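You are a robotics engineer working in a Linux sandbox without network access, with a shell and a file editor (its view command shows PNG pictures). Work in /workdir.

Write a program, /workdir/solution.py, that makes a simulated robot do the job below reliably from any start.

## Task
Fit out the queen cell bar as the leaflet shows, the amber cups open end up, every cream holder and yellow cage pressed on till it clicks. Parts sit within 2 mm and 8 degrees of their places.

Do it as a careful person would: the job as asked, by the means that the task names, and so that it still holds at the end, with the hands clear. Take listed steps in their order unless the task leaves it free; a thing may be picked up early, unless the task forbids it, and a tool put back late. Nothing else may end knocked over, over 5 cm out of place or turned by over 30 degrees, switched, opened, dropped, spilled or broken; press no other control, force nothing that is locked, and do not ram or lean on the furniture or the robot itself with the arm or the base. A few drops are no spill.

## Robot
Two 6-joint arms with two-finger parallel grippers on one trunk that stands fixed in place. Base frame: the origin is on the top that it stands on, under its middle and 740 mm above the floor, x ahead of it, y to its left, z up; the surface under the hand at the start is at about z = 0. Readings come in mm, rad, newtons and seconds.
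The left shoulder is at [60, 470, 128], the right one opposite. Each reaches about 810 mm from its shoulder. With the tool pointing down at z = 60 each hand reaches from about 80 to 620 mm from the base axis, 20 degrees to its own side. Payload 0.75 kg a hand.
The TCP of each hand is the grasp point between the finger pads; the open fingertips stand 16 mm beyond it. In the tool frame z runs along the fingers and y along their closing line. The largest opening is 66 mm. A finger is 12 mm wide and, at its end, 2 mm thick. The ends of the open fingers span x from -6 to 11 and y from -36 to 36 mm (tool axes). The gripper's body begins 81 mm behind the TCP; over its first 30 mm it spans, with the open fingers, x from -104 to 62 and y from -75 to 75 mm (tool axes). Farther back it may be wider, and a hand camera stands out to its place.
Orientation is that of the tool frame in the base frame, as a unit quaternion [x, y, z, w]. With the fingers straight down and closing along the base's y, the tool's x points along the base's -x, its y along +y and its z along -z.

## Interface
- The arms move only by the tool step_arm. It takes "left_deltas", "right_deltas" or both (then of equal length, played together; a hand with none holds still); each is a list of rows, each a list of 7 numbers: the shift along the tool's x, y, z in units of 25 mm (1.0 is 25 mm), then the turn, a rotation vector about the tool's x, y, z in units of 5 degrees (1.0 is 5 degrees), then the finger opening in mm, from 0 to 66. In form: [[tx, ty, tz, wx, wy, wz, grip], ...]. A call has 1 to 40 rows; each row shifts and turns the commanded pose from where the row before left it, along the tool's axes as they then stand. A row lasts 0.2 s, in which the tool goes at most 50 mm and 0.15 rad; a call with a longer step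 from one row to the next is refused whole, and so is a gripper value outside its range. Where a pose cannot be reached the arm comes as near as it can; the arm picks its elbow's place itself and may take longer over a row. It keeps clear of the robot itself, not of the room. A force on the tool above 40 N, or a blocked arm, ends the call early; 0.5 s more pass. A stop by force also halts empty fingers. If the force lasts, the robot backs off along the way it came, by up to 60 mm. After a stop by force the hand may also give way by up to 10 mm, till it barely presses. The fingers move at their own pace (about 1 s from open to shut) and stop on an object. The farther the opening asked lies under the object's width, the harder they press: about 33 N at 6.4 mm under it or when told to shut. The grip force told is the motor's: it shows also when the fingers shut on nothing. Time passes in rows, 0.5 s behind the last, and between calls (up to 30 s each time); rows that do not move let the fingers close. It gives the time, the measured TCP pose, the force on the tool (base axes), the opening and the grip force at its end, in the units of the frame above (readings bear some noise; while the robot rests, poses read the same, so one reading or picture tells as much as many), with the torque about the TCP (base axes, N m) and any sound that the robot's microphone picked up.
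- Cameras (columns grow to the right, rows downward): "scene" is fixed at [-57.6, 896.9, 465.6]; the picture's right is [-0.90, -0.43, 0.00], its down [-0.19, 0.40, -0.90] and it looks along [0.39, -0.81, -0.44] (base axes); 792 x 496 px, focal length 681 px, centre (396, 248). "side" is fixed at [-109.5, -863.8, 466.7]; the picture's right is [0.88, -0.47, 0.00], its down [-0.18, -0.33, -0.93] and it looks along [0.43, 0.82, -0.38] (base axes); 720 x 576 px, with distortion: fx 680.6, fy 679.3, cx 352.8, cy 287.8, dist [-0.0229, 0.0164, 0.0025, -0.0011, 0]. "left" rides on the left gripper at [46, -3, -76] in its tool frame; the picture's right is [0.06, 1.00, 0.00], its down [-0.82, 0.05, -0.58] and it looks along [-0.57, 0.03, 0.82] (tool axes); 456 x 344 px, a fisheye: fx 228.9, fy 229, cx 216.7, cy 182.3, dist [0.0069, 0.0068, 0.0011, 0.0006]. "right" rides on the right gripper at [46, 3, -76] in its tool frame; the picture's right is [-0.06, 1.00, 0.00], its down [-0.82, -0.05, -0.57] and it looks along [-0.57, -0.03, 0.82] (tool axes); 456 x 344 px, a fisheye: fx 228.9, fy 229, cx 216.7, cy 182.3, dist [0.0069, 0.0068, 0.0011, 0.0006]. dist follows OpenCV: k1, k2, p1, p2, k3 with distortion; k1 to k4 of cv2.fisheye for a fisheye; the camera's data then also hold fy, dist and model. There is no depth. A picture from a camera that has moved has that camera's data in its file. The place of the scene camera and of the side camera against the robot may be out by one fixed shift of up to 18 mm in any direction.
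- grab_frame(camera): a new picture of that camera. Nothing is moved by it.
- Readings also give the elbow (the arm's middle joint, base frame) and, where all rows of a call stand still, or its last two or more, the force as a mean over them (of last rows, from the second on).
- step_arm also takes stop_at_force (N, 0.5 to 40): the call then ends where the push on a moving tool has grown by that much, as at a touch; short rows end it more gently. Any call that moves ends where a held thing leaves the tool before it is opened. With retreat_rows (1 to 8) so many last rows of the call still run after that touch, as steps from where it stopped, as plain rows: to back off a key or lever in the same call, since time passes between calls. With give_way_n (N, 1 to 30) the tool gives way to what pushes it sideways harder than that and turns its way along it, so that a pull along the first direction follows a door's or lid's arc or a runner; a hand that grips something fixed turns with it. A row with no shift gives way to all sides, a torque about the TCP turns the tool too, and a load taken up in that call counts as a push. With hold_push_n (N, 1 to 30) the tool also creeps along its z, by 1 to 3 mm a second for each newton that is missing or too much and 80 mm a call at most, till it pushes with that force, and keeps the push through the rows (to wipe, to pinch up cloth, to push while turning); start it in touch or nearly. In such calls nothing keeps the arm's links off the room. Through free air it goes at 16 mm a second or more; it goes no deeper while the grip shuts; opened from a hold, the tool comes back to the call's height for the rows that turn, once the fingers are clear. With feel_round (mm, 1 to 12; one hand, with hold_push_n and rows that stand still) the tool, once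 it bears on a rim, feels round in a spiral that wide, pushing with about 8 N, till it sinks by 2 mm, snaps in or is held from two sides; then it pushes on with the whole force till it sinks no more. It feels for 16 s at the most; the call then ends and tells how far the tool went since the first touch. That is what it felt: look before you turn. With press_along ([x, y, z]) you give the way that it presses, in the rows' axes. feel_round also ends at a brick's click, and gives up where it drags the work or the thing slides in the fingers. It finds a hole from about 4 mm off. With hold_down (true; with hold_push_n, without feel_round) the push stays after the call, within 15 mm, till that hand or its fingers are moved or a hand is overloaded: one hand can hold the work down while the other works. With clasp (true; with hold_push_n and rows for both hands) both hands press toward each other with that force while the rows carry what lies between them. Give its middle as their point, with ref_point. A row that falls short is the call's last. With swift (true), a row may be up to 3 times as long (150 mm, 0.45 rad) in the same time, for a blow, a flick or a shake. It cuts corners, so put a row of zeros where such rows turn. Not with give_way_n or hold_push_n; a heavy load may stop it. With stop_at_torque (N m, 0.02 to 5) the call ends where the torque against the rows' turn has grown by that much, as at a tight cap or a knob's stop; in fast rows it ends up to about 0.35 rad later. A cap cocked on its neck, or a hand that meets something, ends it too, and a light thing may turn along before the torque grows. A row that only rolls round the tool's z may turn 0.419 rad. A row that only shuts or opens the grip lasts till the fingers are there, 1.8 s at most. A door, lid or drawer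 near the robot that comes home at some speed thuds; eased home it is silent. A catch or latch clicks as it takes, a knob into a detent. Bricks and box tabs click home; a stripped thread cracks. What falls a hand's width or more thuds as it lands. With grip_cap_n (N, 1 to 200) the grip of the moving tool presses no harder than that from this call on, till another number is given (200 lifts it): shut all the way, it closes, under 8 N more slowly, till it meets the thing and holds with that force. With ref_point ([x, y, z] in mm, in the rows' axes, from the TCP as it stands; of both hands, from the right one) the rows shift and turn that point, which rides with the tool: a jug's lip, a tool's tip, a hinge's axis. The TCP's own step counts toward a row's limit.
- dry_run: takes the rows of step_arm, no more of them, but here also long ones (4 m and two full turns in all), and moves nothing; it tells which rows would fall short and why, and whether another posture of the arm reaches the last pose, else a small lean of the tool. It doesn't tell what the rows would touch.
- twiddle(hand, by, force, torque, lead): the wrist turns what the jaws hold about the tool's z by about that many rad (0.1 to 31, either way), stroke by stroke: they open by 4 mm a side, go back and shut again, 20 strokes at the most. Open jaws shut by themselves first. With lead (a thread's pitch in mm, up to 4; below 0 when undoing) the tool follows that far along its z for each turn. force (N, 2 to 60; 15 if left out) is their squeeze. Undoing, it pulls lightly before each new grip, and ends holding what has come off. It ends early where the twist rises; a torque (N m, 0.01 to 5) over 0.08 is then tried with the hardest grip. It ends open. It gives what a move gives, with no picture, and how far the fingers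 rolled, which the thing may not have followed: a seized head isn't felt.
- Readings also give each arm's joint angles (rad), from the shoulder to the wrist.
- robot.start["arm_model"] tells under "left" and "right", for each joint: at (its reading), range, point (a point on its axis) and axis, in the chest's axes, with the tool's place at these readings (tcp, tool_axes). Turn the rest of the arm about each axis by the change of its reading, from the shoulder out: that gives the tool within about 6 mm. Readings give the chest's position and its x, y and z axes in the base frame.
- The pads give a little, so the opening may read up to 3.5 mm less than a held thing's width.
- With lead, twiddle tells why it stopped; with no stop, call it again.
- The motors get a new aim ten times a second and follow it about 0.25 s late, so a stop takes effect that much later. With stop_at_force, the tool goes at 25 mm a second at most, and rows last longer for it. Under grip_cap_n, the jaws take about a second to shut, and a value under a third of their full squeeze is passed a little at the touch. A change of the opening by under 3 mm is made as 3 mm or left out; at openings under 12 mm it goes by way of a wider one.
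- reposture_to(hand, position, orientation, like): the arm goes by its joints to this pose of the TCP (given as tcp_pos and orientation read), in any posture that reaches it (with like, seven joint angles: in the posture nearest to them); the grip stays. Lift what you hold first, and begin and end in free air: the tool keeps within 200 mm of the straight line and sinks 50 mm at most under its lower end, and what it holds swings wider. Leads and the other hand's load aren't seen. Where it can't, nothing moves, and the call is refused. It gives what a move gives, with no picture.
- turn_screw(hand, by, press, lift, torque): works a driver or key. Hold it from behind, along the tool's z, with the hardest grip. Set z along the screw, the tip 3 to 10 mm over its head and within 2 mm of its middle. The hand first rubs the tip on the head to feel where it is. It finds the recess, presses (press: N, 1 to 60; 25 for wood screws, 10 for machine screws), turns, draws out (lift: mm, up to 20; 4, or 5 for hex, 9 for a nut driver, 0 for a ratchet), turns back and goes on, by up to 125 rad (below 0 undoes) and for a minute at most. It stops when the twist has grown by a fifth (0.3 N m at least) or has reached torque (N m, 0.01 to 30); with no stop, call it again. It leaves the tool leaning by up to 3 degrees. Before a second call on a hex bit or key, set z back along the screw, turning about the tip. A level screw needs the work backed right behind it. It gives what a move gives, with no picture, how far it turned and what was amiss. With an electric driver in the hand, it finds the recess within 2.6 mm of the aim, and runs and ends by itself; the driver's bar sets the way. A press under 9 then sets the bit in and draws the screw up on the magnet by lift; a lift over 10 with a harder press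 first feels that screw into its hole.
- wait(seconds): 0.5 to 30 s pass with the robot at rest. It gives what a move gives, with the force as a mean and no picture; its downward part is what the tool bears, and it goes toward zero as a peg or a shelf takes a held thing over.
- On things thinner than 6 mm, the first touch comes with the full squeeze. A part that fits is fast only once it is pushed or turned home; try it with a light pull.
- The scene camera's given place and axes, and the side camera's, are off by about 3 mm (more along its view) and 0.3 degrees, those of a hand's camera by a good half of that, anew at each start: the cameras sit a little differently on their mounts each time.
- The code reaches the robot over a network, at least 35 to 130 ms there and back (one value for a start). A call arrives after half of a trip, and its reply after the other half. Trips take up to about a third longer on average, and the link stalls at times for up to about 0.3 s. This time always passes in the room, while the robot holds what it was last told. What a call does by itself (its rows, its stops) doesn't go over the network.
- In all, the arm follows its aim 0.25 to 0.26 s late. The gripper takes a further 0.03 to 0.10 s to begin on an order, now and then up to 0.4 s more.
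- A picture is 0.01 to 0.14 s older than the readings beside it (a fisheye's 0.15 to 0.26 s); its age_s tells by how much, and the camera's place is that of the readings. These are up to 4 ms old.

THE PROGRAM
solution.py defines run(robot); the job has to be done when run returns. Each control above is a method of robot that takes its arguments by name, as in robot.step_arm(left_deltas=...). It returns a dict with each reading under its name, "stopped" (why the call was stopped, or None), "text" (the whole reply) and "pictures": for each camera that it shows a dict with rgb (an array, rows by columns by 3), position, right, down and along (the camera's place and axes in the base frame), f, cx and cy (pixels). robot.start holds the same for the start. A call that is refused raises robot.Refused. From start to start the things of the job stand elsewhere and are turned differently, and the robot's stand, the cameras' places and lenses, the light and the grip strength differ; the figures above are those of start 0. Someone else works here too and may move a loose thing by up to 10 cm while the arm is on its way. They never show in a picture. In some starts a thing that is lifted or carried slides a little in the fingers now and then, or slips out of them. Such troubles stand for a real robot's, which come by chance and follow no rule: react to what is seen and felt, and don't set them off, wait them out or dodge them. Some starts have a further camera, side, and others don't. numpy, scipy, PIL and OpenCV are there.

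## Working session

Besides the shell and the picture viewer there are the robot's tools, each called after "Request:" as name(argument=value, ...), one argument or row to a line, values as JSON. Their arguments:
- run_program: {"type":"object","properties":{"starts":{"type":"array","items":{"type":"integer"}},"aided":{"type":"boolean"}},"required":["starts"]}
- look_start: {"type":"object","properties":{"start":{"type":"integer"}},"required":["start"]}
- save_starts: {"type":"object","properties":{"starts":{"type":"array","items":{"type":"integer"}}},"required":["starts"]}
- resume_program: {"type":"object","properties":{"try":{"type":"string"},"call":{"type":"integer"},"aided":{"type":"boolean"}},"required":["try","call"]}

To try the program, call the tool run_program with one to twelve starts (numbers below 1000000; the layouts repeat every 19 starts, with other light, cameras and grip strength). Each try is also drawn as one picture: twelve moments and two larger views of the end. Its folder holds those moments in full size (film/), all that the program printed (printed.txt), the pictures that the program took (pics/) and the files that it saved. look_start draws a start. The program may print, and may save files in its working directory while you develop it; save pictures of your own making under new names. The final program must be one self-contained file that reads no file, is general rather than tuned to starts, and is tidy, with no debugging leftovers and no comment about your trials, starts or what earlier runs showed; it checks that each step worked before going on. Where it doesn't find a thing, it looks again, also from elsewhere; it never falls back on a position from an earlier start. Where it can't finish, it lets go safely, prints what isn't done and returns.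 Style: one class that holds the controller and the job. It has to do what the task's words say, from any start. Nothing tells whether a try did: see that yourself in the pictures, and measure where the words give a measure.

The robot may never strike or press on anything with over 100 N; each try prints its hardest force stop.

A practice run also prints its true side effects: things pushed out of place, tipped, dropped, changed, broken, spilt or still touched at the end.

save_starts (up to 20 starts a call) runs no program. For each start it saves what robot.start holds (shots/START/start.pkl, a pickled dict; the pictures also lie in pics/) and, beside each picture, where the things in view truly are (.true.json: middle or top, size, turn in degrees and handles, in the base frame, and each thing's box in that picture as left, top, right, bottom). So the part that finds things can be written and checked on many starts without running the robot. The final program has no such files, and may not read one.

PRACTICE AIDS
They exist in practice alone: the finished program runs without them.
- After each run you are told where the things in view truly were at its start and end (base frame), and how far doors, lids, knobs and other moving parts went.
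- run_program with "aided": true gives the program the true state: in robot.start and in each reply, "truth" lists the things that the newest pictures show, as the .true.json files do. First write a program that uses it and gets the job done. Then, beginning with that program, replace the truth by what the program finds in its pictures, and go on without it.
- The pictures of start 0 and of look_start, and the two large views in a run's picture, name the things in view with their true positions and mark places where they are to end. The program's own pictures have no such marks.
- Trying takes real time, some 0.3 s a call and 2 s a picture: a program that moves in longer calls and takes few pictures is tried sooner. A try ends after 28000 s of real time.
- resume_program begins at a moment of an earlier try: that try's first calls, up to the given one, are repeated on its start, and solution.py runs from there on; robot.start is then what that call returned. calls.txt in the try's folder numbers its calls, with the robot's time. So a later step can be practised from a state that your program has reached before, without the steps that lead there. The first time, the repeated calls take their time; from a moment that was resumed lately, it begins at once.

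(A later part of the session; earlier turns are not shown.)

```bash
cd /workdir && cat src/30_view.py src/40_plan.py
```

```text
    # ------------------------------------------------------------------ pictures

    def look(self, arm):
        """A picture of this hand's camera, once the arm is at rest."""
        self.send(arm, [], rest=1)
        return self.make_view(arm, self.robot.grab_frame(camera=arm.hand)["pictures"][arm.hand])

    def make_view(self, arm, picture):
        place = np.array(picture["position"], float)
        axes = nearest_rotation(np.array([picture["right"], picture["down"], picture["along"]]).T)
        image = np.asarray(picture["rgb"], np.float32)
        if arm.lens is None:
            tcp, hand_axes = self.chain(arm, arm.q)[:2]
            lens = Record(focal=np.array([picture["f"], picture["fy"]]), dist=list(picture["dist"]),
                          centre=np.array([picture["cx"], picture["cy"]]),
                          place=hand_axes.T @ (place - tcp), axes=hand_axes.T @ axes)
            lens.rays = to_rays(lens, np.moveaxis(np.indices(image.shape[:2])[::-1], 0, -1))
            arm.lens = lens
        hand_axes = axes @ arm.lens.axes.T
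        q = self.refine_joints(arm, arm.q, place - hand_axes @ arm.lens.place, hand_axes, 0.0003)
        view = self.place_view(Record(arm=arm, lens=arm.lens, q=q, image=image, opening=self.opening(arm)))
        view.tones = self.tones(view)
        return view

    def mount(self, arm, calibration=None):
        """The camera's true place and axes in the tool's frame."""
        calibration = arm.calibration if calibration is None else calibration
        return arm.lens.place + calibration[10:13], turn(calibration[13:16]) @ arm.lens.axes

    def camera_pose(self, arm, q, calibration=None):
        tcp, hand_axes = self.pose(arm, q, calibration)
        place, axes = self.mount(arm, calibration)
        return tcp + hand_axes @ place, hand_axes @ axes

    def place_view(self, view):
        """Gives a view the camera pose that the calibration now tells, and a mask of what the fingers leave free."""
        view.eye, view.axes = self.camera_pose(view.arm, view.q)
        view.free = self.free_pixels(view.arm, view.opening, margin=1.0 if view.arm.finger_fit else 3.5)
        return view

    def tones(self, view):
        """Each pixel's lightness, redness and blueness, against those of the table."""
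        red, green, blue = np.moveaxis(np.log(blur(view.image, 0.6) + 6), -1, 0)
        tones = np.stack([green, red - green, blue - green], -1)
        wood = (view.free & ((view.lens.rays @ view.axes[2]) < -0.6) & (view.image.max(-1) < 245)
                & (np.abs(tones - WOOD_TONES) < WOOD_TONE_SPREAD).all(-1))
        if wood.sum() > 3000 and len(view.arm.table_tones) < 9:
            view.arm.table_tones.append(np.median(tones[wood], 0))
        return tones - np.median(view.arm.table_tones or [WOOD_TONES], 0).astype(np.float32)

    def free_pixels(self, arm, opening, margin):
        eye, axes = self.mount(arm)
        ahead = unit(axes[:, 2] * [1, 0, 1])
        frame = np.array([EY, np.cross(ahead, EY), ahead]).T
        rays = arm.lens.rays @ axes.T @ frame
        across, down = np.moveaxis(rays[..., :2] / np.maximum(rays[..., 2:], 1e-3), -1, 0)
        free = arm.lens.rays[..., 2] > np.cos(np.radians(57))
        for side in (-1, 1):
            outline = ((FINGER_OUTLINE + [0, opening / 2, 0]) * [1, side, 1] - eye) @ frame
            knuckle, near, far, heel = outline[:, :2] / outline[:, 2:] * [side, 1]
            beyond = far + 4 * (heel - far)
            slack = margin / 100
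            inner = np.interp(down, [near[1], far[1], beyond[1]], [near[0], far[0], beyond[0]])
            upper = np.interp(side * across, [near[0], knuckle[0]], [near[1], knuckle[1] - 0.01])
            free &= (side * across < inner - slack) | (down < upper - slack)
        return free

    @staticmethod
    def project(view, points):
        return to_pixels(view.lens, (np.asarray(points, float) - view.eye) @ view.axes)

    @staticmethod
    def is_free(view, pixels):
        return sample(view.free.astype(np.uint8), np.atleast_2d(pixels)[None] if np.ndim(pixels) < 3 else pixels,
                      cv2.INTER_NEAREST).reshape(np.shape(pixels)[:-1]) > 0

    @staticmethod
    def find_edges(view, pixels, normals, reach):
        """Along each normal, the offset and height of the steepest rise in brightness."""
        offsets = np.arange(-reach - 1, reach + 1.01, 0.5)
        profiles = sample(view.image[..., 1], pixels[:, None] + offsets[:, None] * normals[:, None], cv2.INTER_CUBIC)
        rises = profiles[:, 2:] - profiles[:, :-2]
        best = rises[:, 1:-1].argmax(1) + 1
        before, peak, after = (rises[np.arange(len(pixels)), best + k] for k in (-1, 0, 1))
        shift = 0.25 * (before - after) / np.minimum(before - 2 * peak + after, -1e-6)
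        return offsets[best + 1] + np.clip(shift, -0.5, 0.5), np.where((peak >= before) & (peak >= after), peak, 0)

    def fit_edges(self, view, points, tangents, brighter, camera, prior, reaches, usable):
        """Fits the six numbers of camera(x) so that the model's edges meet those in the picture."""
        def pixels_of(x, these):
            eye, axes = camera(x)
            return to_pixels(view.lens, (these - eye) @ axes)

        x = np.zeros(6)
        for reach in reaches:
            pixels = pixels_of(x, points)
            normals = unit(pixels_of(x, points + tangents) - pixels)[:, ::-1] * [1, -1]
            normals *= np.sign(((pixels_of(x, points + brighter) - pixels) * normals).sum(1))[:, None]
            offsets, rises = self.find_edges(view, pixels, normals, reach)
            tried = usable(pixels + normals * (reach + 1)) & usable(pixels - normals * (reach + 1))
            good = tried & (rises > 4)
            if good.sum() < 12:
                return None
            found = (pixels + normals * offsets[:, None])[good]
            for _ in range(4):
                gaps, rates = jacobian(lambda y: ((pixels_of(y, points[good]) - found) * normals[good]).sum(1),
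                                       x, [1e-2] * 3 + [1e-4] * 3)
                weights = 1 / (1 + (gaps / (reach / 4)) ** 2) / (0.5 * reach) ** 2
                information = rates.T @ (rates * weights[:, None])
                x = x - np.linalg.solve(information + prior, rates.T @ (gaps * weights) + prior @ x)
        close = (np.abs(gaps) < 0.7).sum()
        return Record(x=x, information=information, prior=prior, count=close, share=close / tried.sum())

    # ------------------------------------------------------------------ the jig and the calibration

    def fit_fingers(self, view):
        """Finds from the open fingers' outline how the camera sits on the gripper."""
        points, tangents, outward = [], [], []
        for side in (-1, 1):
            outline = (FINGER_OUTLINE + [0, view.opening / 2, 0]) * [1, side, 1]
            for a, b, shares, away in ((0, 1, np.linspace(0.35, 0.95, 14), EX), (1, 2, np.linspace(0.25, 0.75, 5), -side * EY),
                                       (2, 3, np.linspace(0.05, 0.8, 18), -side * EY)):
                points += [outline[a] + share * (outline[b] - outline[a]) for share in shares]
                tangents += [unit(outline[b] - outline[a])] * len(shares)
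                outward += [away] * len(shares)
        arm = view.arm
        return self.fit_edges(view, np.array(points), np.array(tangents), np.array(outward),
                              lambda x: self.mount(arm, np.r_[np.zeros(10), x]), np.diag(CALIBRATION_SPREAD[10:] ** -2),
                              (12, 6, 3, 2), lambda pixels: np.ones(len(pixels), bool))

    def jig_edges(self, eye):
        """Points on the jig's contrasting edges that an eye sees, their directions and their brighter sides."""
        base_ys = np.arange(-140, 141, 5.0)
        gap_ys = np.r_[[y + d for y in (-50, 0, 50) for d in range(-9, 10, 3)],
                       [y + d for y in (-98, 98) for d in range(-6, 7, 3)]]
        across = np.arange(-9, 10, 3.0)
        edges = [(0, 0, -1, base_ys[np.abs(base_ys) > 48], 1), (0, 0, 1, base_ys, 1)]
        for side in (-1, 1):
            edges += [(0, 1, side, np.arange(-30, 31, 5.0), 1), (1, 0, side, gap_ys, -1), (1, 1, side, across, -1)]
            edges += [(plate, 1, side, across, 1) for plate in range(2, 6)]
            for clamp in (6, 7):
                edges += [(clamp, 1, side, np.array([-25, -22, -19, 19, 22, 25]), -1),
                          (clamp, 0, side, np.arange(-5, 6, 3.3), -1)]
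        points, outward, brighter, owners = [], [], [], []
        for block, axis, side, spots, sign in edges:
            middle, half_x, half_y, foot, top = JIG_BOXES[block]
            normal = side * np.eye(3)[axis]
            face = middle * EY + normal * (half_x, half_y)[axis]
            height = foot if (eye - face) @ normal > 0 else top
            points += [face + spot * np.eye(3)[1 - axis] + height * UP for spot in spots]
            outward += [normal] * len(spots)
            brighter += [sign * normal] * len(spots)
            owners += [block] * len(spots)
        points, owners, seen = np.array(points), np.array(owners), np.ones(len(points), bool)
        stacks = [block for socket in self.sockets for block in self.stack_blocks(socket)]
        for block, (middle, half_x, half_y, foot, top) in enumerate([*JIG_BOXES, *stacks]):
            margin = np.where((owners == block) | (block < 2) | ((owners == 1) & (block < 6)), -0.2, 1.0)[:, None]
            seen &= ~rays_hit_box(points, eye, np.array([-half_x, middle - half_y, foot]) - margin,
                                  np.array([half_x, middle + half_y, top]) + margin)
        return points[seen], np.cross(UP, np.array(outward)[seen]), np.array(brighter)[seen]

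    @staticmethod
    def jig_frame(jig):
        return np.array([jig[0], jig[1], 0.0]), turn(UP * jig[2])

    def seat(self, socket, kind=None):
        """The middle of a part of this kind when it sits on a socket; without a kind, that of the plate."""
        origin, axes = self.jig_frame(self.jig)
        return origin + axes @ [0, socket.y, PLATE_TOP + (SHAPES[kind].seat if kind else 0)]

    def fit_jig(self, view, jig, spread, search=0):
        """The camera's pose in the jig's frame; spread is how far (mm, rad) it may be from the expected one."""
        origin, jig_axes = self.jig_frame(jig)
        eye, axes = jig_axes.T @ (view.eye - origin), jig_axes.T @ view.axes
        points, tangents, brighter = self.jig_edges(eye)
        if search:
            shifts = np.array(list(itertools.product(range(-search, search + 1), repeat=2)))
            sides = [to_pixels(view.lens, (points + 3 * sign * brighter - eye) @ axes) + shifts[:, None] for sign in (1, -1)]
            contrast = sample(view.image[..., 1], sides[0]) - sample(view.image[..., 1], sides[1])
            du, dv = shifts[(contrast * self.is_free(view, sides[0]) * self.is_free(view, sides[1])).sum(1).argmax()]
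            axes = axes @ turn(np.array([dv, -du, 0]) / view.lens.focal[0])
        fit = self.fit_edges(view, points, tangents, brighter, lambda x: (eye + x[:3], turn(x[3:]) @ axes),
                             np.diag(np.repeat(spread, 3) ** -2.0), (5, 4, 3, 2, 1.5) if search else (4, 2.5, 1.5),
                             lambda pixels: self.is_free(view, pixels))
        if fit is None or fit.count < 45 or fit.share < 0.6:
            return None
        fit.eye, fit.axes, fit.arm, fit.q = eye + fit.x[:3], turn(fit.x[3:]) @ axes, view.arm, view.q
        return fit

    def calibrate(self):
        """Solves for both arms' errors and the jig's place from all sightings of the jig and the fingers."""
        size = len(CALIBRATION_SPREAD)
        state = np.r_[self.arms["left"].calibration, self.arms["right"].calibration, self.jig]
        prior = np.diag(np.r_[CALIBRATION_SPREAD, CALIBRATION_SPREAD, 1e3, 1e3, 1.0] ** -2.0)
        scatter = np.diag(np.repeat([0.4, 0.0015], 3) ** 2)
        steps = np.r_[CALIBRATION_SPREAD * 1e-3, 1e-2, 1e-2, 1e-5]
        for _ in range(3):
            normal, slope = prior.copy(), prior @ np.r_[state[:-3], 0, 0, 0]
            for k, arm in enumerate(self.arms.values()):
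                if arm.finger_fit:
                    own = slice(k * size + 10, k * size + 16)
                    normal[own, own] += arm.finger_fit.information
                    slope[own] += arm.finger_fit.information @ (state[own] - arm.finger_fit.x)
            for fit in self.jig_sightings:
                def gap(unknowns):
                    eye, axes = self.camera_pose(fit.arm, fit.q, unknowns[:size])
                    origin, jig_axes = self.jig_frame(unknowns[size:])
                    return np.r_[jig_axes.T @ (eye - origin) - fit.eye, turn_of(jig_axes.T @ axes @ fit.axes.T)]

                own = np.r_[np.arange(size) + size * HANDS.index(fit.arm.hand), 2 * size + np.arange(3)]
                error, rates = jacobian(gap, state[own], steps)
                weight = np.linalg.inv(np.linalg.inv(fit.information + 1e-6 * np.eye(6)) + scatter)
                fit.misfit = error @ weight @ error
                weight /= 1 + fit.misfit / 200 if len(self.jig_sightings) > 6 and fit.settled else 1
                fit.settled = True
                normal[np.ix_(own, own)] += rates.T @ weight @ rates
                slope[own] += rates.T @ weight @ error
            state = state - np.linalg.solve(normal, slope)
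        self.arms["left"].calibration, self.arms["right"].calibration, self.jig = np.split(state, [size, 2 * size])

    def note_jig(self, fit):
        fit.settled = False
        self.jig_sightings.append(fit)
        self.calibrate()

    # ------------------------------------------------------------------ keeping clear

    def robot_boxes(self):
        """Boxes round the robot's middle post and the stands of its arms."""
        post = [box([0, 0, 0], np.eye(3), [48, 48, 55]), box([0, 0, 70], np.eye(3), [33, 33, 60]),
                box([-75, 0, 330], about(EY, -20), [22, 22, 220])]
        return post + [box(arm.shoulder * [1, 1, 0], np.eye(3), half) for arm in self.arms.values()
                       for half in ([100, 100, 15], [62, 62, 165])]

    def jig_boxes(self, blocks, margin=0.0):
        origin, axes = self.jig_frame(self.jig)
        return [box(origin + axes @ [0, y, top / 2], axes, np.array([half_x, half_y, top / 2]) + margin)
                for y, half_x, half_y, _, top in blocks]

    def obstacles(self, leave_out=None):
        """Boxes round all that stands on the table, but for one part or socket."""
        boxes = self.robot_boxes() + [each for fixture in self.fixtures.values() for each in fixture]
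        if self.jig is not None:
            boxes += self.jig_boxes(self.jig_blocks(leave_out))
        for part in self.parts:
            if part is not leave_out:
                shape = SHAPES[part.kind]
                half = np.array([shape.radius, shape.radius, shape.half]) + part.doubt
                boxes.append(box(part.centre, frame_of(part.axis), half))
        return np.array(boxes)

    def jig_blocks(self, leave_out=None):
        """The jig's boxes, with those round its clamp screws and round what stands on each socket."""
        blocks = [*JIG_BOXES, *([y, 28, 8, 0, PLATE_TOP + 7] for y in JIG_BOXES[6:, 0])]
        return blocks + [block for socket in self.sockets if socket is not leave_out for block in self.stack_blocks(socket)]

    @staticmethod
    def stack_blocks(socket):
        shapes = [SHAPES[kind] for kind in socket.stack]
        return [[socket.y, 7, 7, PLATE_TOP, PLATE_TOP + 7]] + [
            [socket.y, shape.radius, shape.radius, PLATE_TOP, PLATE_TOP + shape.seat + shape.half] for shape in shapes]

    def levels(self, points):
        """The height of the table, board or jig under each point."""
        boxes = np.array(self.jig_boxes(JIG_BOXES) + [self.fixtures[kind][0] for kind in BOARDS if kind in self.fixtures])
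        local = np.matmul(points - boxes[:, None, :3], boxes[:, 3:12].reshape(-1, 3, 3))
        return ((np.abs(local) < boxes[:, None, 12:])[..., :2].all(-1) * 2 * boxes[:, None, 14]).max(0)

    def clearance(self, arm, q, boxes, opening, load=None):
        """The least distance of the arm, its hand and its load from the table and the boxes; none if it meets itself."""
        place, axes, joints, _ = self.chain(arm, q + self.joint_errors(arm, q))
        hull = hand_hull(opening)
        if load:
            hull = np.r_[hull, np.insert(outline_of(load), 3, 1.0, axis=1)]
        hand = place + hull[:, :3] @ axes.T
        shoulder, elbow, wrist = joints[1], joints[2], joints[4]
        points = np.r_[hand, np.linspace(elbow, wrist, 9), np.linspace(wrist, place - 150 * axes[:, 2], 3)]
        radii = np.r_[hull[:, 3], np.full(12, 45.0)]
        room = np.minimum(points[:, 2], distances(points, boxes)) - radii
        links = np.array([box((a + b) / 2, frame_of(b - a), [20, 20, np.linalg.norm(b - a) / 2 - 30])
                          for a, b in ((shoulder, elbow), (elbow, wrist))])
        return room.min() if distances(hand[hull[:, 2] > -120], links).min() > 0 else -50.0

    def strain(self, arm, q):
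        """A cost for joints near their limits, a straight wrist or elbow, and a rolled forearm."""
        margin = min((q - arm.limits[:, 0]).min(), (arm.limits[:, 1] - q).min())
        wrist, elbow = q[4], q[2] - arm.crank
        if margin < 0.06 or wrist < 0.25 or elbow < 0.2:
            return np.inf
        return 12 * (max(0.25 - margin, 0) + max(0.5 - wrist, 0) + max(0.5 - elbow, 0)) + 0.6 * abs(q[3])

    def stance(self, arm, place, axes, boxes, opening, rise=APPROACH, least=0.5):
        """The posture, with its cost, in which the arm can go down to a pose from just above it; or None."""
        q = self.solve(arm, place, axes)
        above = self.solve(arm, place + rise * UP, axes) if rise and q is not None else q
        if above is None or np.abs(above - q).max() > 0.7:
            return None
        cost = max(self.strain(arm, q), self.strain(arm, above))
        rooms = []
        for each in [q, above] if rise else [q]:
            rooms.append(self.clearance(arm, each, boxes, opening) if cost < np.inf else -np.inf)
            if rooms[-1] < least:
                return None
        cost += max(4 - rooms[0], 0) * 0.5 + max(15 - rooms[-1], 0) * 0.1 + 0.15 * np.abs(q - arm.q).sum()
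        return Record(cost=cost, arm=arm, q=q, above=above, place=place, axes=axes, rise=rise)

    def route(self, arm, goal):
        """The corners of a clear way through the joints' space to these readings, as low as may be."""
        boxes, start = self.obstacles(), arm.q
        opening = round(max(arm.grip, self.opening(arm)))
        ends = [self.clearance(arm, q, boxes, opening, arm.held) for q in (start, goal)]
        need = min(12.0, min(ends) - 2)
        for detour in DETOURS:
            corners = [np.clip(q + detour, *(arm.limits + [0.05, -0.05]).T) for q in (start, goal)] + [goal]
            path = (q for a, b in zip([start] + corners, corners) for q in self.between(arm, a, b, step=14.0))
            if all(self.clearance(arm, q, boxes, opening, arm.held) >= need for q in path):
                return corners if detour.any() else [goal]
        raise Setback("no clear way was found")

    def travel(self, arm, goal):
        """Takes the arm through free air to these readings, the other arm being out of the way."""
        other = self.arms[HANDS[1 - HANDS.index(arm.hand)]]
        if not other.parked and goal is not arm.home:
            self.park(other)
        arm.parked = False
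        corners = self.route(arm, goal)
        self.send(arm, [self.aim_for(arm, q, q - before) for before, q in zip([arm.q] + corners, corners) for _ in range(2)])
        if np.linalg.norm(self.pose(arm)[0] - self.pose(arm, goal)[0]) > 25:
            self.reposture(arm, arm.q)
            raise Setback("the arm fell short of its goal")

    def park(self, arm):
        self.travel(arm, arm.home)
        arm.parked = True

    def vantages(self, arms, target, ranges, pitches, lean=12.0):
        """Postures from which a camera sees a point above its fingers, lean degrees off the tool's axis."""
        boxes, found = self.obstacles(), []
        sight = about(EY, -lean) @ UP
        for arm, distance, pitch, heading in itertools.product(arms, ranges, pitches, HEADINGS):
            axes = tool_axes(heading, pitch)
            place = target - axes @ (self.mount(arm)[0] + sight * distance)
            stance = self.stance(arm, place, axes, boxes, round(arm.grip), rise=0, least=12)
            if stance:
                stance.sight, stance.distance, stance.pitch = axes @ sight, distance, pitch
                found.append(stance)
        return found
```

```bash
cd /workdir && cat src/50_parts.py src/60_survey.py src/70_choose.py
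```

```text
    # ------------------------------------------------------------------ measuring a part

    def cut_patch(self, view, kind, centre, margin):
        """The bit of a picture round a place, straightened: likeness to the kind, and lightness, as local contrasts."""
        shape = SHAPES[kind]
        distance, frame = np.linalg.norm(centre - view.eye), frame_of(centre - view.eye)
        count = int((np.hypot(shape.radius, shape.half) + margin) / shape.pixel)
        across = np.moveaxis(np.mgrid[-count:count + 1, -count:count + 1], 0, -1) * shape.pixel
        rays = unit(across @ frame[:, :2].T + distance * frame[:, 2])
        pixels = to_pixels(view.lens, rays @ view.axes)
        tones = sample(view.tones, pixels)
        patch = Record(eye=view.eye, rays=rays, across=across @ frame[:, :2].T, shape=shape,
                       free=self.is_free(view, pixels).astype(np.float32)[..., None],
                       softness=max(distance / view.lens.focal[0] / shape.pixel, 0.8))
        patch.cover = blur(patch.free, shape.scale / shape.pixel)[..., None] + 1e-6
        alike = likeness(kind, tones)
        if kind == "holder":
            # Where the green board borders on wood, a thin seam has the holder's colour.
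            alike = cv2.morphologyEx(blur(alike, 0.8), cv2.MORPH_OPEN, cv2.getStructuringElement(cv2.MORPH_ELLIPSE, (7, 7)))
        patch.seen = self.contrast(patch, np.dstack([alike, tones[..., 0]]))
        patch.seen[..., 1] = 0.4 * np.tanh(patch.seen[..., 1] / 0.4)
        return patch

    @staticmethod
    def contrast(patch, layers):
        return (layers - blur(layers * patch.free, patch.shape.scale / patch.shape.pixel) / patch.cover) * patch.free

    def expected(self, patch, centre, axis):
        layers = render(patch.shape, centre, axis, patch.eye, patch.rays, patch.softness)
        return self.contrast(patch, layers).reshape(-1, layers.shape[-1])

    @staticmethod
    def explain(shape, products, matches):
        """How strong each layer is in the likeness and the lightness, and how much of the picture that explains."""
        strengths, score = [], 0
        for channel, (usual, spread, noise) in enumerate(LAYER_MODELS):
            weight, prior = (shape.pixel / noise) ** 2, spread ** -2.0
            pulled = matches[..., channel] * weight + prior * usual
            strengths.append(pulled @ np.linalg.inv(products * weight + np.diag(prior)))
            score = score + (strengths[-1] * pulled).sum(-1) - prior @ usual ** 2
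        return np.stack(strengths, -1), score

    def seek_part(self, view, kind, centre, axes, reach):
        """For each of these axes, the score and place of the best match within reach of a centre."""
        shape, patch, found = SHAPES[kind], self.cut_patch(view, kind, centre, reach + 3), []
        steps = int(reach / shape.pixel)
        inner = np.s_[steps:len(patch.rays) - steps, steps:len(patch.rays) - steps]
        for axis in axes:
            layers = render(shape, centre, axis, patch.eye, patch.rays[inner], patch.softness)
            layers -= blur(layers, shape.scale / shape.pixel)
            matches = np.array([[cv2.matchTemplate(seen, layer, cv2.TM_CCORR) for seen in cv2.split(patch.seen)]
                                for layer in cv2.split(layers)]).transpose(2, 3, 0, 1)
            scores = self.explain(shape, np.tensordot(layers, layers, [(0, 1)] * 2), matches)[1]
            i, j = np.unravel_index(scores.argmax(), scores.shape)
            middle = len(patch.rays) // 2 - steps
            found.append((scores[i, j], centre + patch.across[middle + i, middle + j], axis))
        return found

    def fit_part(self, views, kind, centre, axis, ways, start=None, rounds=6):
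        """Fits a part's pose to pictures. Each row of ways is a shift and a turn by which it may be off, as a spread."""
        shape, ways = SHAPES[kind], np.array(ways, float)

        def pose_of(x):
            return centre + x @ ways[:, :3], turn(x @ ways[:, 3:]) @ axis

        x = np.zeros(len(ways)) if start is None else start
        patches = [self.cut_patch(view, kind, pose_of(x)[0], 7) for view in views]
        steps = shape.pixel / (np.linalg.norm(ways[:, :3], axis=1) + np.linalg.norm(ways[:, 3:], axis=1) * shape.half)
        noises = np.array([noise for _, _, noise in LAYER_MODELS]) / shape.pixel
        for turn_number in range(rounds):
            normal, slope, scores, fills = np.eye(len(x)), x.copy(), [], []
            for patch in patches:
                seen, layers = patch.seen.reshape(-1, 2), self.expected(patch, *pose_of(x))
                strengths, score = self.explain(shape, layers.T @ layers, layers.T @ seen)
                changes = np.array([(self.expected(patch, *pose_of(x + step * e)) - layers) @ strengths / noises / step
                                    for step, e in zip(steps * (-1) ** turn_number, np.eye(len(x)))])
                rim = unit(layers[:, -1])[:, None]
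                rates = (changes - rim * (changes * rim).sum(1, keepdims=True)).reshape(len(x), -1)
                normal += rates @ rates.T
                slope += rates @ ((layers @ strengths - seen) / noises).ravel()
                scores.append(score)
                fills.append(1 - ((layers @ strengths - seen) ** 2 / noises ** 2).sum() / ((seen / noises) ** 2 + 1e-9).sum())
            x = x - np.clip(1.4 * np.linalg.solve(normal, slope), -4 * steps, 4 * steps)
        return Record(kind=kind, centre=pose_of(x)[0], axis=pose_of(x)[1], doubt=1.0,
                      score=sum(scores) - x @ x, fill=min(fills), strengths=strengths)

    @staticmethod
    def attitudes(kind):
        """The axes that a part is tried with: upright, upside down and lying every way."""
        step = 15 if kind == "cage" else 30
        return [UP, -UP] + [about(UP, azimuth) @ EX for azimuth in range(0, 360, step)]

    def spot_part(self, view, part):
        """The best match to a part in one picture, put down along the line of sight on whatever lies there."""
        _, centre, axis = max(self.seek_part(view, part.kind, part.centre, self.attitudes(part.kind), 20),
                              key=lambda match: match[0])
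        ray = view.eye + np.linspace(0.5, 1.3, 160)[:, None] * (centre - view.eye)
        grounded = ray[:, 2] < self.levels(ray) + reach_down(part.kind, axis)
        return Record(kind=part.kind, centre=ray[grounded.argmax()] if grounded.any() else centre, axis=axis)

    def identify(self, views, part):
        """The best fit of a part to several pictures; its lead is that over the best fit that is turned otherwise."""
        axes, guesses = self.attitudes(part.kind), []
        for matches in zip(*(self.seek_part(view, part.kind, part.centre, axes, 9) for view in views)):
            sights = [unit(centre - view.eye) for view, (_, centre, _) in zip(views, matches)]
            flats = [np.eye(3) - np.outer(sight, sight) for sight in sights]
            gaps = sum(flat @ (centre - part.centre) for flat, (_, centre, _) in zip(flats, matches))
            centre = part.centre + np.linalg.solve(sum(flats) + 0.02 * np.eye(3), gaps)
            miss = sum(((flat @ (match[1] - centre)) ** 2).sum() for flat, match in zip(flats, matches))
            guesses.append((sum(match[0] for match in matches) / (1 + miss / 20), centre, matches[0][2]))
        best = sorted(guesses, key=lambda guess: -guess[0])[:3]
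        tried = {tuple(axis.round(2) + 0): (centre, axis) for _, centre, axis in
                 [(0, best[0][1], -best[0][2]), (0, best[0][1], UP), *best]}
        fits = sorted((self.fit_part(views, part.kind, centre, axis, loose_ways(axis, 10, 6, 0.3))
                       for centre, axis in tried.values()), key=lambda fit: -fit.score)
        fits[0].lead = fits[0].score - max([fit.score for fit in fits if fit.axis @ fits[0].axis < 0.75] + [0])
        return fits[0]

    def put_to_rest(self, part):
        """Sets a fitted part on what it lies on; its lift is how much higher the arm that saw it finds it."""
        if abs(part.axis[2]) > np.cos(np.radians(12)):
            part.axis = UP * np.sign(part.axis[2])
        foot = part.centre[2] - reach_down(part.kind, part.axis)
        part.lift = min(foot - self.levels(outline_of(part)), key=abs)
        if abs(part.lift) > 6:
            part.lift = 0.0
        part.centre = part.centre - part.lift * UP
        return part

    # ------------------------------------------------------------------ getting to know the table

    def get_ready(self):
        """Learns how each camera sits on its gripper and takes both arms out of the way."""
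        for arm in self.arms.values():
            self.reposture(arm, arm.q)
            self.set_grip(arm, 66)
            arm.finger_fit = self.fit_fingers(self.look(arm))
            if arm.finger_fit:
                arm.calibration[10:] = arm.finger_fit.x
            self.park(arm)

    def overview(self, shift=0.0):
        """Pictures of the whole table from above the height of all that stands on it."""
        views = []
        for arm in self.arms.values():
            self.set_grip(arm, 66)
            for x, y, pitch in OVERVIEW_STOPS:
                place = np.array([x + shift, np.sign(arm.shoulder[1]) * (y + shift), 300.0])
                stance = self.stance(arm, place, tool_axes(0, pitch), self.obstacles(), 66, rise=0, least=5)
                if stance:
                    self.travel(arm, stance.q)
                    views.append(self.look(arm))
        return views

    def plans(self, views, kinds, height, screens=()):
        """The table from above: its likeness to each kind, as the nearest pictures show it past the screens."""
        points = np.dstack([PLAN_GRID, np.full(PLAN_GRID.shape[:2], height)])
        totals, weights = 0, 0.02
        for view in views:
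            pixels = self.project(view, points)
            seen = self.is_free(view, pixels)
            if len(screens):
                seen[seen] = ~hidden(points[seen], view.eye, screens)
            weight = seen * (400 / np.linalg.norm(points - view.eye, axis=-1)) ** 6
            totals = totals + weight * np.array([sample(likeness(kind, view.tones), pixels) for kind in kinds])
            weights = weights + weight
        return (totals / weights * self.table).astype(np.float32)

    def seek_table(self, views):
        """Marks the cells of the plan that lie on the table."""
        wood = ndimage.binary_opening(self.plans(views, ["table"], 0)[0] > 0.5, iterations=3)
        regions = ndimage.label(wood)[0]
        if wood.mean() > 0.2:
            cells = np.argwhere(regions == np.bincount(regions[wood]).argmax())[:, ::-1].astype(np.int32)
            self.table = cv2.fillConvexPoly(np.zeros_like(self.table), cv2.convexHull(cells), 1.0)

    def seek_jig(self, views):
        """The jig's rough place and turn from the picture that shows it best, or None."""
        score, place, yaw = max((best_match(self.plans([view], ["jig"], PLATE_TOP - 5)[0], jig_pattern, 165,
                                            np.arange(-88, 90, 4)) for view in views), key=lambda match: match[0])
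        return np.r_[place[:2], np.radians(yaw)] if score > 0.33 else None

    def seek_fixtures(self, views, margin):
        """Puts boxes round the leaflet, the wall behind it and the two boards."""
        score, foot, yaw = best_match(self.plans(views, ["white"], 0)[0], leaflet_pattern, 245, np.arange(-45, 46))
        if score > 0.3:
            axes = about(UP, yaw) @ about(EY, LEAFLET_LEAN)
            self.fixtures["white"] = [box(foot + axes @ [50, 0, 160], axes, np.array([56, LEAFLET_HALF + 8, 165]) + margin),
                                      box([foot[0] + 330, 0, 0], np.eye(3), [100, 1000, 1000])]
        for kind, half in BOARDS.items():
            plan = self.plans(views, [kind], 2 * half[2], self.jig_boxes(JIG_BOXES[:1], 5))[0]
            found = best_match(plan, functools.partial(slab_pattern, *half[:2], 12), 140, np.arange(-90, 90, 2))
            if found[0] > 0.3:
                self.fixtures[kind] = [box(found[1] + half[2] * UP, about(UP, found[2]), np.array(half) + [margin, margin, 0])]

    def seek_parts(self, views):
        """All that looks like a loose part, the likeliest first."""
        stacks = [block for socket in self.sockets for block in self.stack_blocks(socket)[1:]]
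        screens = self.robot_boxes() + self.fixtures.get("white", []) + self.jig_boxes(stacks, 4)
        parts = []
        for (kind, shape), plan in zip(SHAPES.items(), self.plans(views, ("far holder", "cup", "cage"), 10, screens)):
            long = shape.half > 2 * shape.radius
            pattern = functools.partial(slab_pattern, shape.half if long else shape.radius, shape.radius, 9)
            scores, yaws = match_plan(plan, pattern, shape.half + 22, np.arange(0, 180, 10) if long else [0])
            for _ in range(10):
                cell = np.unravel_index(scores.argmax(), scores.shape)
                if scores[cell] < 0.05:
                    break
                part = Record(kind=kind, centre=np.r_[PLAN_GRID[cell], 10], axis=about(UP, yaws[cell]) @ EX if long else UP,
                              doubt=5.0, score=scores[cell])
                parts.append(part)
                across = np.abs((PLAN_GRID - PLAN_GRID[cell]) @ about(UP, yaws[cell])[:2, :2])
                scores[(across < np.array([shape.half if long else shape.radius, shape.radius]) * 1.4 + 4).all(-1)] = 0
        return sorted(parts, key=lambda part: -part.score)

    def sight_jig(self, view, spread=(4, 0.02), search=8):
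        """Fits the jig in a picture and lets the calibration learn from it."""
        fit = self.fit_jig(view, self.jig, spread, search)
        if fit:
            self.note_jig(fit)
            self.place_view(view)
        return fit

    def calibrate_arm(self, arm):
        """Looks at the jig from postures as unlike as may be, so that the arm's errors show."""
        seen = []
        for attempt in range(16):
            if attempt in (0, 3):
                stances = [stance for socket in self.sockets[::3] for stance in
                           self.vantages([arm], self.seat(socket), (160, 220, 300) if attempt else (230, 320), (-45, -25, 0, 25))]
            if len(seen) == 11 or not stances:
                break
            novelty = [min([np.linalg.norm((stance.q - q) * [2, 2, 2, 1, 1.5, 0.6]) for q in seen] + [0.8 if attempt < 3 else 2])
                       - 0.2 * stance.cost - stance.distance / 200 for stance in stances]
            stance = stances.pop(int(np.argmax(novelty)))
            self.travel(arm, stance.q)
            view = self.look(arm)
            if self.sight_jig(view, (15, 0.1), 26) if len(seen) < 3 else self.sight_jig(view):
                seen.append(view.q)
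        return len(seen) >= 4

    # ------------------------------------------------------------------ choosing a move

    @staticmethod
    def holds(part, axes, pitch):
        """Places of the tool at which the fingertips lie beside a part, the best first."""
        shape, sine = SHAPES[part.kind], np.sin(np.radians(pitch))
        if abs(part.axis[2]) > 0.7:
            tip = FINGERTIP - TIP_HALF_WIDTH * sine * EX
            return [part.centre + along * part.axis * np.sign(part.axis[2]) - axes @ tip for along in shape.holds[0]]
        return [part.centre + along * part.axis + (TIP_HALF_WIDTH * abs(sine) - depth) * UP - axes @ FINGERTIP
                for depth in (shape.radius - 2.5, shape.radius * 0.35) for along in shape.holds[1]]

    def grasps(self, part, arms):
        """The ways to take hold of a part: for each arm and each attitude of the part in the hand, the best."""
        shape, boxes, best = SHAPES[part.kind], self.obstacles(part), {}
        top = part.centre[2] + reach_down(part.kind, part.axis)
        for arm, heading, pitch in itertools.product(arms, bearing(part.axis) + HEADINGS, PITCHES):
            axes = tool_axes(heading, pitch)
            skew = abs(axes[:, 1] @ part.axis)
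            if skew > (0.45 if abs(part.axis[2]) > 0.7 else 0.1):
                continue
            for (rank, place), room in itertools.product(enumerate(self.holds(part, axes, pitch)), (16, 9)):
                grasp = self.stance(arm, place, axes, boxes, shape.width + room, top - (place + axes @ FINGERTIP)[2] + 22)
                if grasp:
                    grasp.opening, grasp.held = shape.width + room, self.as_held(part, place, axes)
                    grasp.cost += 0.7 * rank + 0.3 * (16 - room) + 0.03 * abs(pitch) + 10 * skew + arm.parked
                    key = arm.hand, round(lean_of(grasp.held) / 8)
                    best[key] = min(best.get(key, grasp), grasp, key=lambda each: each.cost)
                    break
        return list(best.values())

    @staticmethod
    def as_held(part, place, axes):
        """A part's pose in the frame of a tool whose fingers have shut on it."""
        return Record(kind=part.kind, centre=(part.centre - place) @ axes * [1, 0, 1], axis=unit(part.axis @ axes * [1, 0, 1]))

    @staticmethod
    def as_set_down(held, place, axes):
        """Where a part comes to rest when a tool in this pose lets it go just over the table."""
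        axis = axes @ held.axis
        axis = unit(axis * ([0, 0, 1] if abs(axis[2]) > 0.7 else [1, 1, 0]))
        centre = np.r_[(place + axes @ held.centre)[:2], reach_down(held.kind, axis)]
        return Record(kind=held.kind, centre=centre, axis=axis, doubt=4.0, score=1.0)

    @staticmethod
    def setting_pose(held, target, heading, tilt, on_socket):
        """The tool's pose that brings a held part, at this tilt, to its seat or just over a spot on the table."""
        axes = tool_axes(heading, lean_of(held) - tilt)
        place = target - axes @ held.centre
        if not on_socket:
            tips = FINGERTIP + np.outer((-1, 1), TIP_HALF_WIDTH * EX)
            place[2] = target[2] + max(0.7 - (outline_of(held) @ axes[2]).min(), 2.0 - (tips @ axes[2]).min())
        return place, axes

    def landing(self, arm, held, target, tilt, boxes, socket=None):
        """The best posture in which to put a held part on a socket or a spot; or None."""
        shape, found = SHAPES[held.kind], []
        opening = shape.width + (10 if socket else 18)
        rise = APPROACH if socket else max(APPROACH, shape.half + 15)
        for heading in HEADINGS:
            stance = self.stance(arm, *self.setting_pose(held, target, heading, tilt, bool(socket)), boxes, opening, rise)
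            if stance:
                stance.target, stance.heading, stance.tilt, stance.socket, stance.opening = target, heading, tilt, socket, opening
                if socket:
                    stance.cost += 2 * abs(np.sin(np.radians(heading) - self.jig[2]))
                else:
                    stance.cost += self.regrasp_cost(self.as_set_down(held, stance.place, stance.axes), boxes)
                found.append(stance)
        return min(found, key=lambda stance: stance.cost, default=None)

    def regrasp_cost(self, part, boxes):
        """The cost of the grasp that a part asks for next: from above if it stands, aslant if it lies."""
        for heading, pitch in ((0, 0), (60, 0), (-60, 0)) if part.axis[2] else ((bearing(part.axis), 35),):
            axes = tool_axes(heading, pitch)
            place, opening = self.holds(part, axes, pitch)[0], SHAPES[part.kind].width + 16
            stances = [self.stance(arm, place, axes, boxes, opening) for arm in self.arms.values()]
            if any(stances):
                return min(stance.cost for stance in stances if stance)
        return 15.0

    def socket_landing(self, arm, held, sockets):
        landings = [self.landing(arm, held, self.seat(socket, held.kind), 0, self.obstacles(socket), socket) for socket in sockets]
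        return min(filter(None, landings), key=lambda landing: landing.cost, default=None)

    def spots(self, part, sockets):
        """Free spots on the table, each with a cost for the way there and for the way on to a socket."""
        shape, boxes = SHAPES[part.kind], self.obstacles(part)
        upright = Record(kind=part.kind, centre=FINGERTIP + shape.holds[0][0] * UP, axis=-UP)
        fitters = [arm for arm in self.arms.values() if self.socket_landing(arm, upright, sockets)] or self.arms.values()
        points = np.insert(PLAN_GRID[::9, ::9][ndimage.minimum_filter(self.table, 41)[::9, ::9] > 0], 2, 0.0, axis=1)
        rooms = np.minimum(distances(points + 10 * UP, boxes), distances(points + 90 * UP, boxes) - 60)
        found = []
        for point, room in zip(points, rooms):
            if room > 30 and point[0] > 100:
                strains = [12 + np.linalg.norm(point - arm.shoulder) / 100 if q is None else min(self.strain(arm, q), 17)
                           for arm in fitters for q in [self.solve(arm, point + 80 * UP, tool_axes(0, 0))]]
                way = np.linalg.norm(point - part.centre) + 0.5 * np.linalg.norm(point[:2] - self.jig[:2])
                found.append(Record(point=point, cost=min(strains) + way / 120 + max(60 - room, 0) / 15))
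        return sorted(found, key=lambda spot: spot.cost)

    def spot_landing(self, arm, held, tilt, spots, boxes):
        found = []
        for spot in [spot for spot in spots if np.linalg.norm(spot.point - arm.shoulder) < 720][:70]:
            landing = self.landing(arm, held, spot.point, tilt, boxes)
            if landing:
                landing.cost += spot.cost
                found.append(landing)
            if len(found) == 6:
                break
        return min(found, key=lambda landing: landing.cost, default=None)

    def choose_move(self, part, sockets, arms):
        """A grasp and a landing: on a socket if that can be, else on the table, so that the part is nearer to it."""
        options, slant = [], SHAPES[part.kind].slant
        for grasp in self.grasps(part, arms):
            lean = lean_of(grasp.held)
            if abs(lean) < 17:
                options.append((grasp.cost + 0.1 * abs(lean), grasp, None))
            for (rest, detour), aslant in itertools.product(((0, 12), (90, 28), (-90, 28), (180, 45)), {-slant, 0, slant}):
                if PITCH_LIMITS[0] <= wrap(lean - rest - aslant) <= PITCH_LIMITS[1]:
                    options.append((grasp.cost + detour + 0.15 * abs(aslant), grasp, rest + aslant))
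        best, spots = (np.inf, None, None), None
        for cost, grasp, tilt in sorted(options, key=lambda option: option[0]):
            if cost + (0 if tilt is None else 2) > best[0]:
                continue
            if tilt is None:
                landing = self.socket_landing(grasp.arm, grasp.held, sockets)
            else:
                spots = self.spots(part, sockets) if spots is None else spots
                landing = self.spot_landing(grasp.arm, grasp.held, tilt, spots, self.obstacles(part))
            if landing and cost + landing.cost < best[0]:
                best = (cost + landing.cost, grasp, landing)
        if best[1] is None:
            raise Setback(f"no way was found to move a {part.kind}")
        return best[1:]
```

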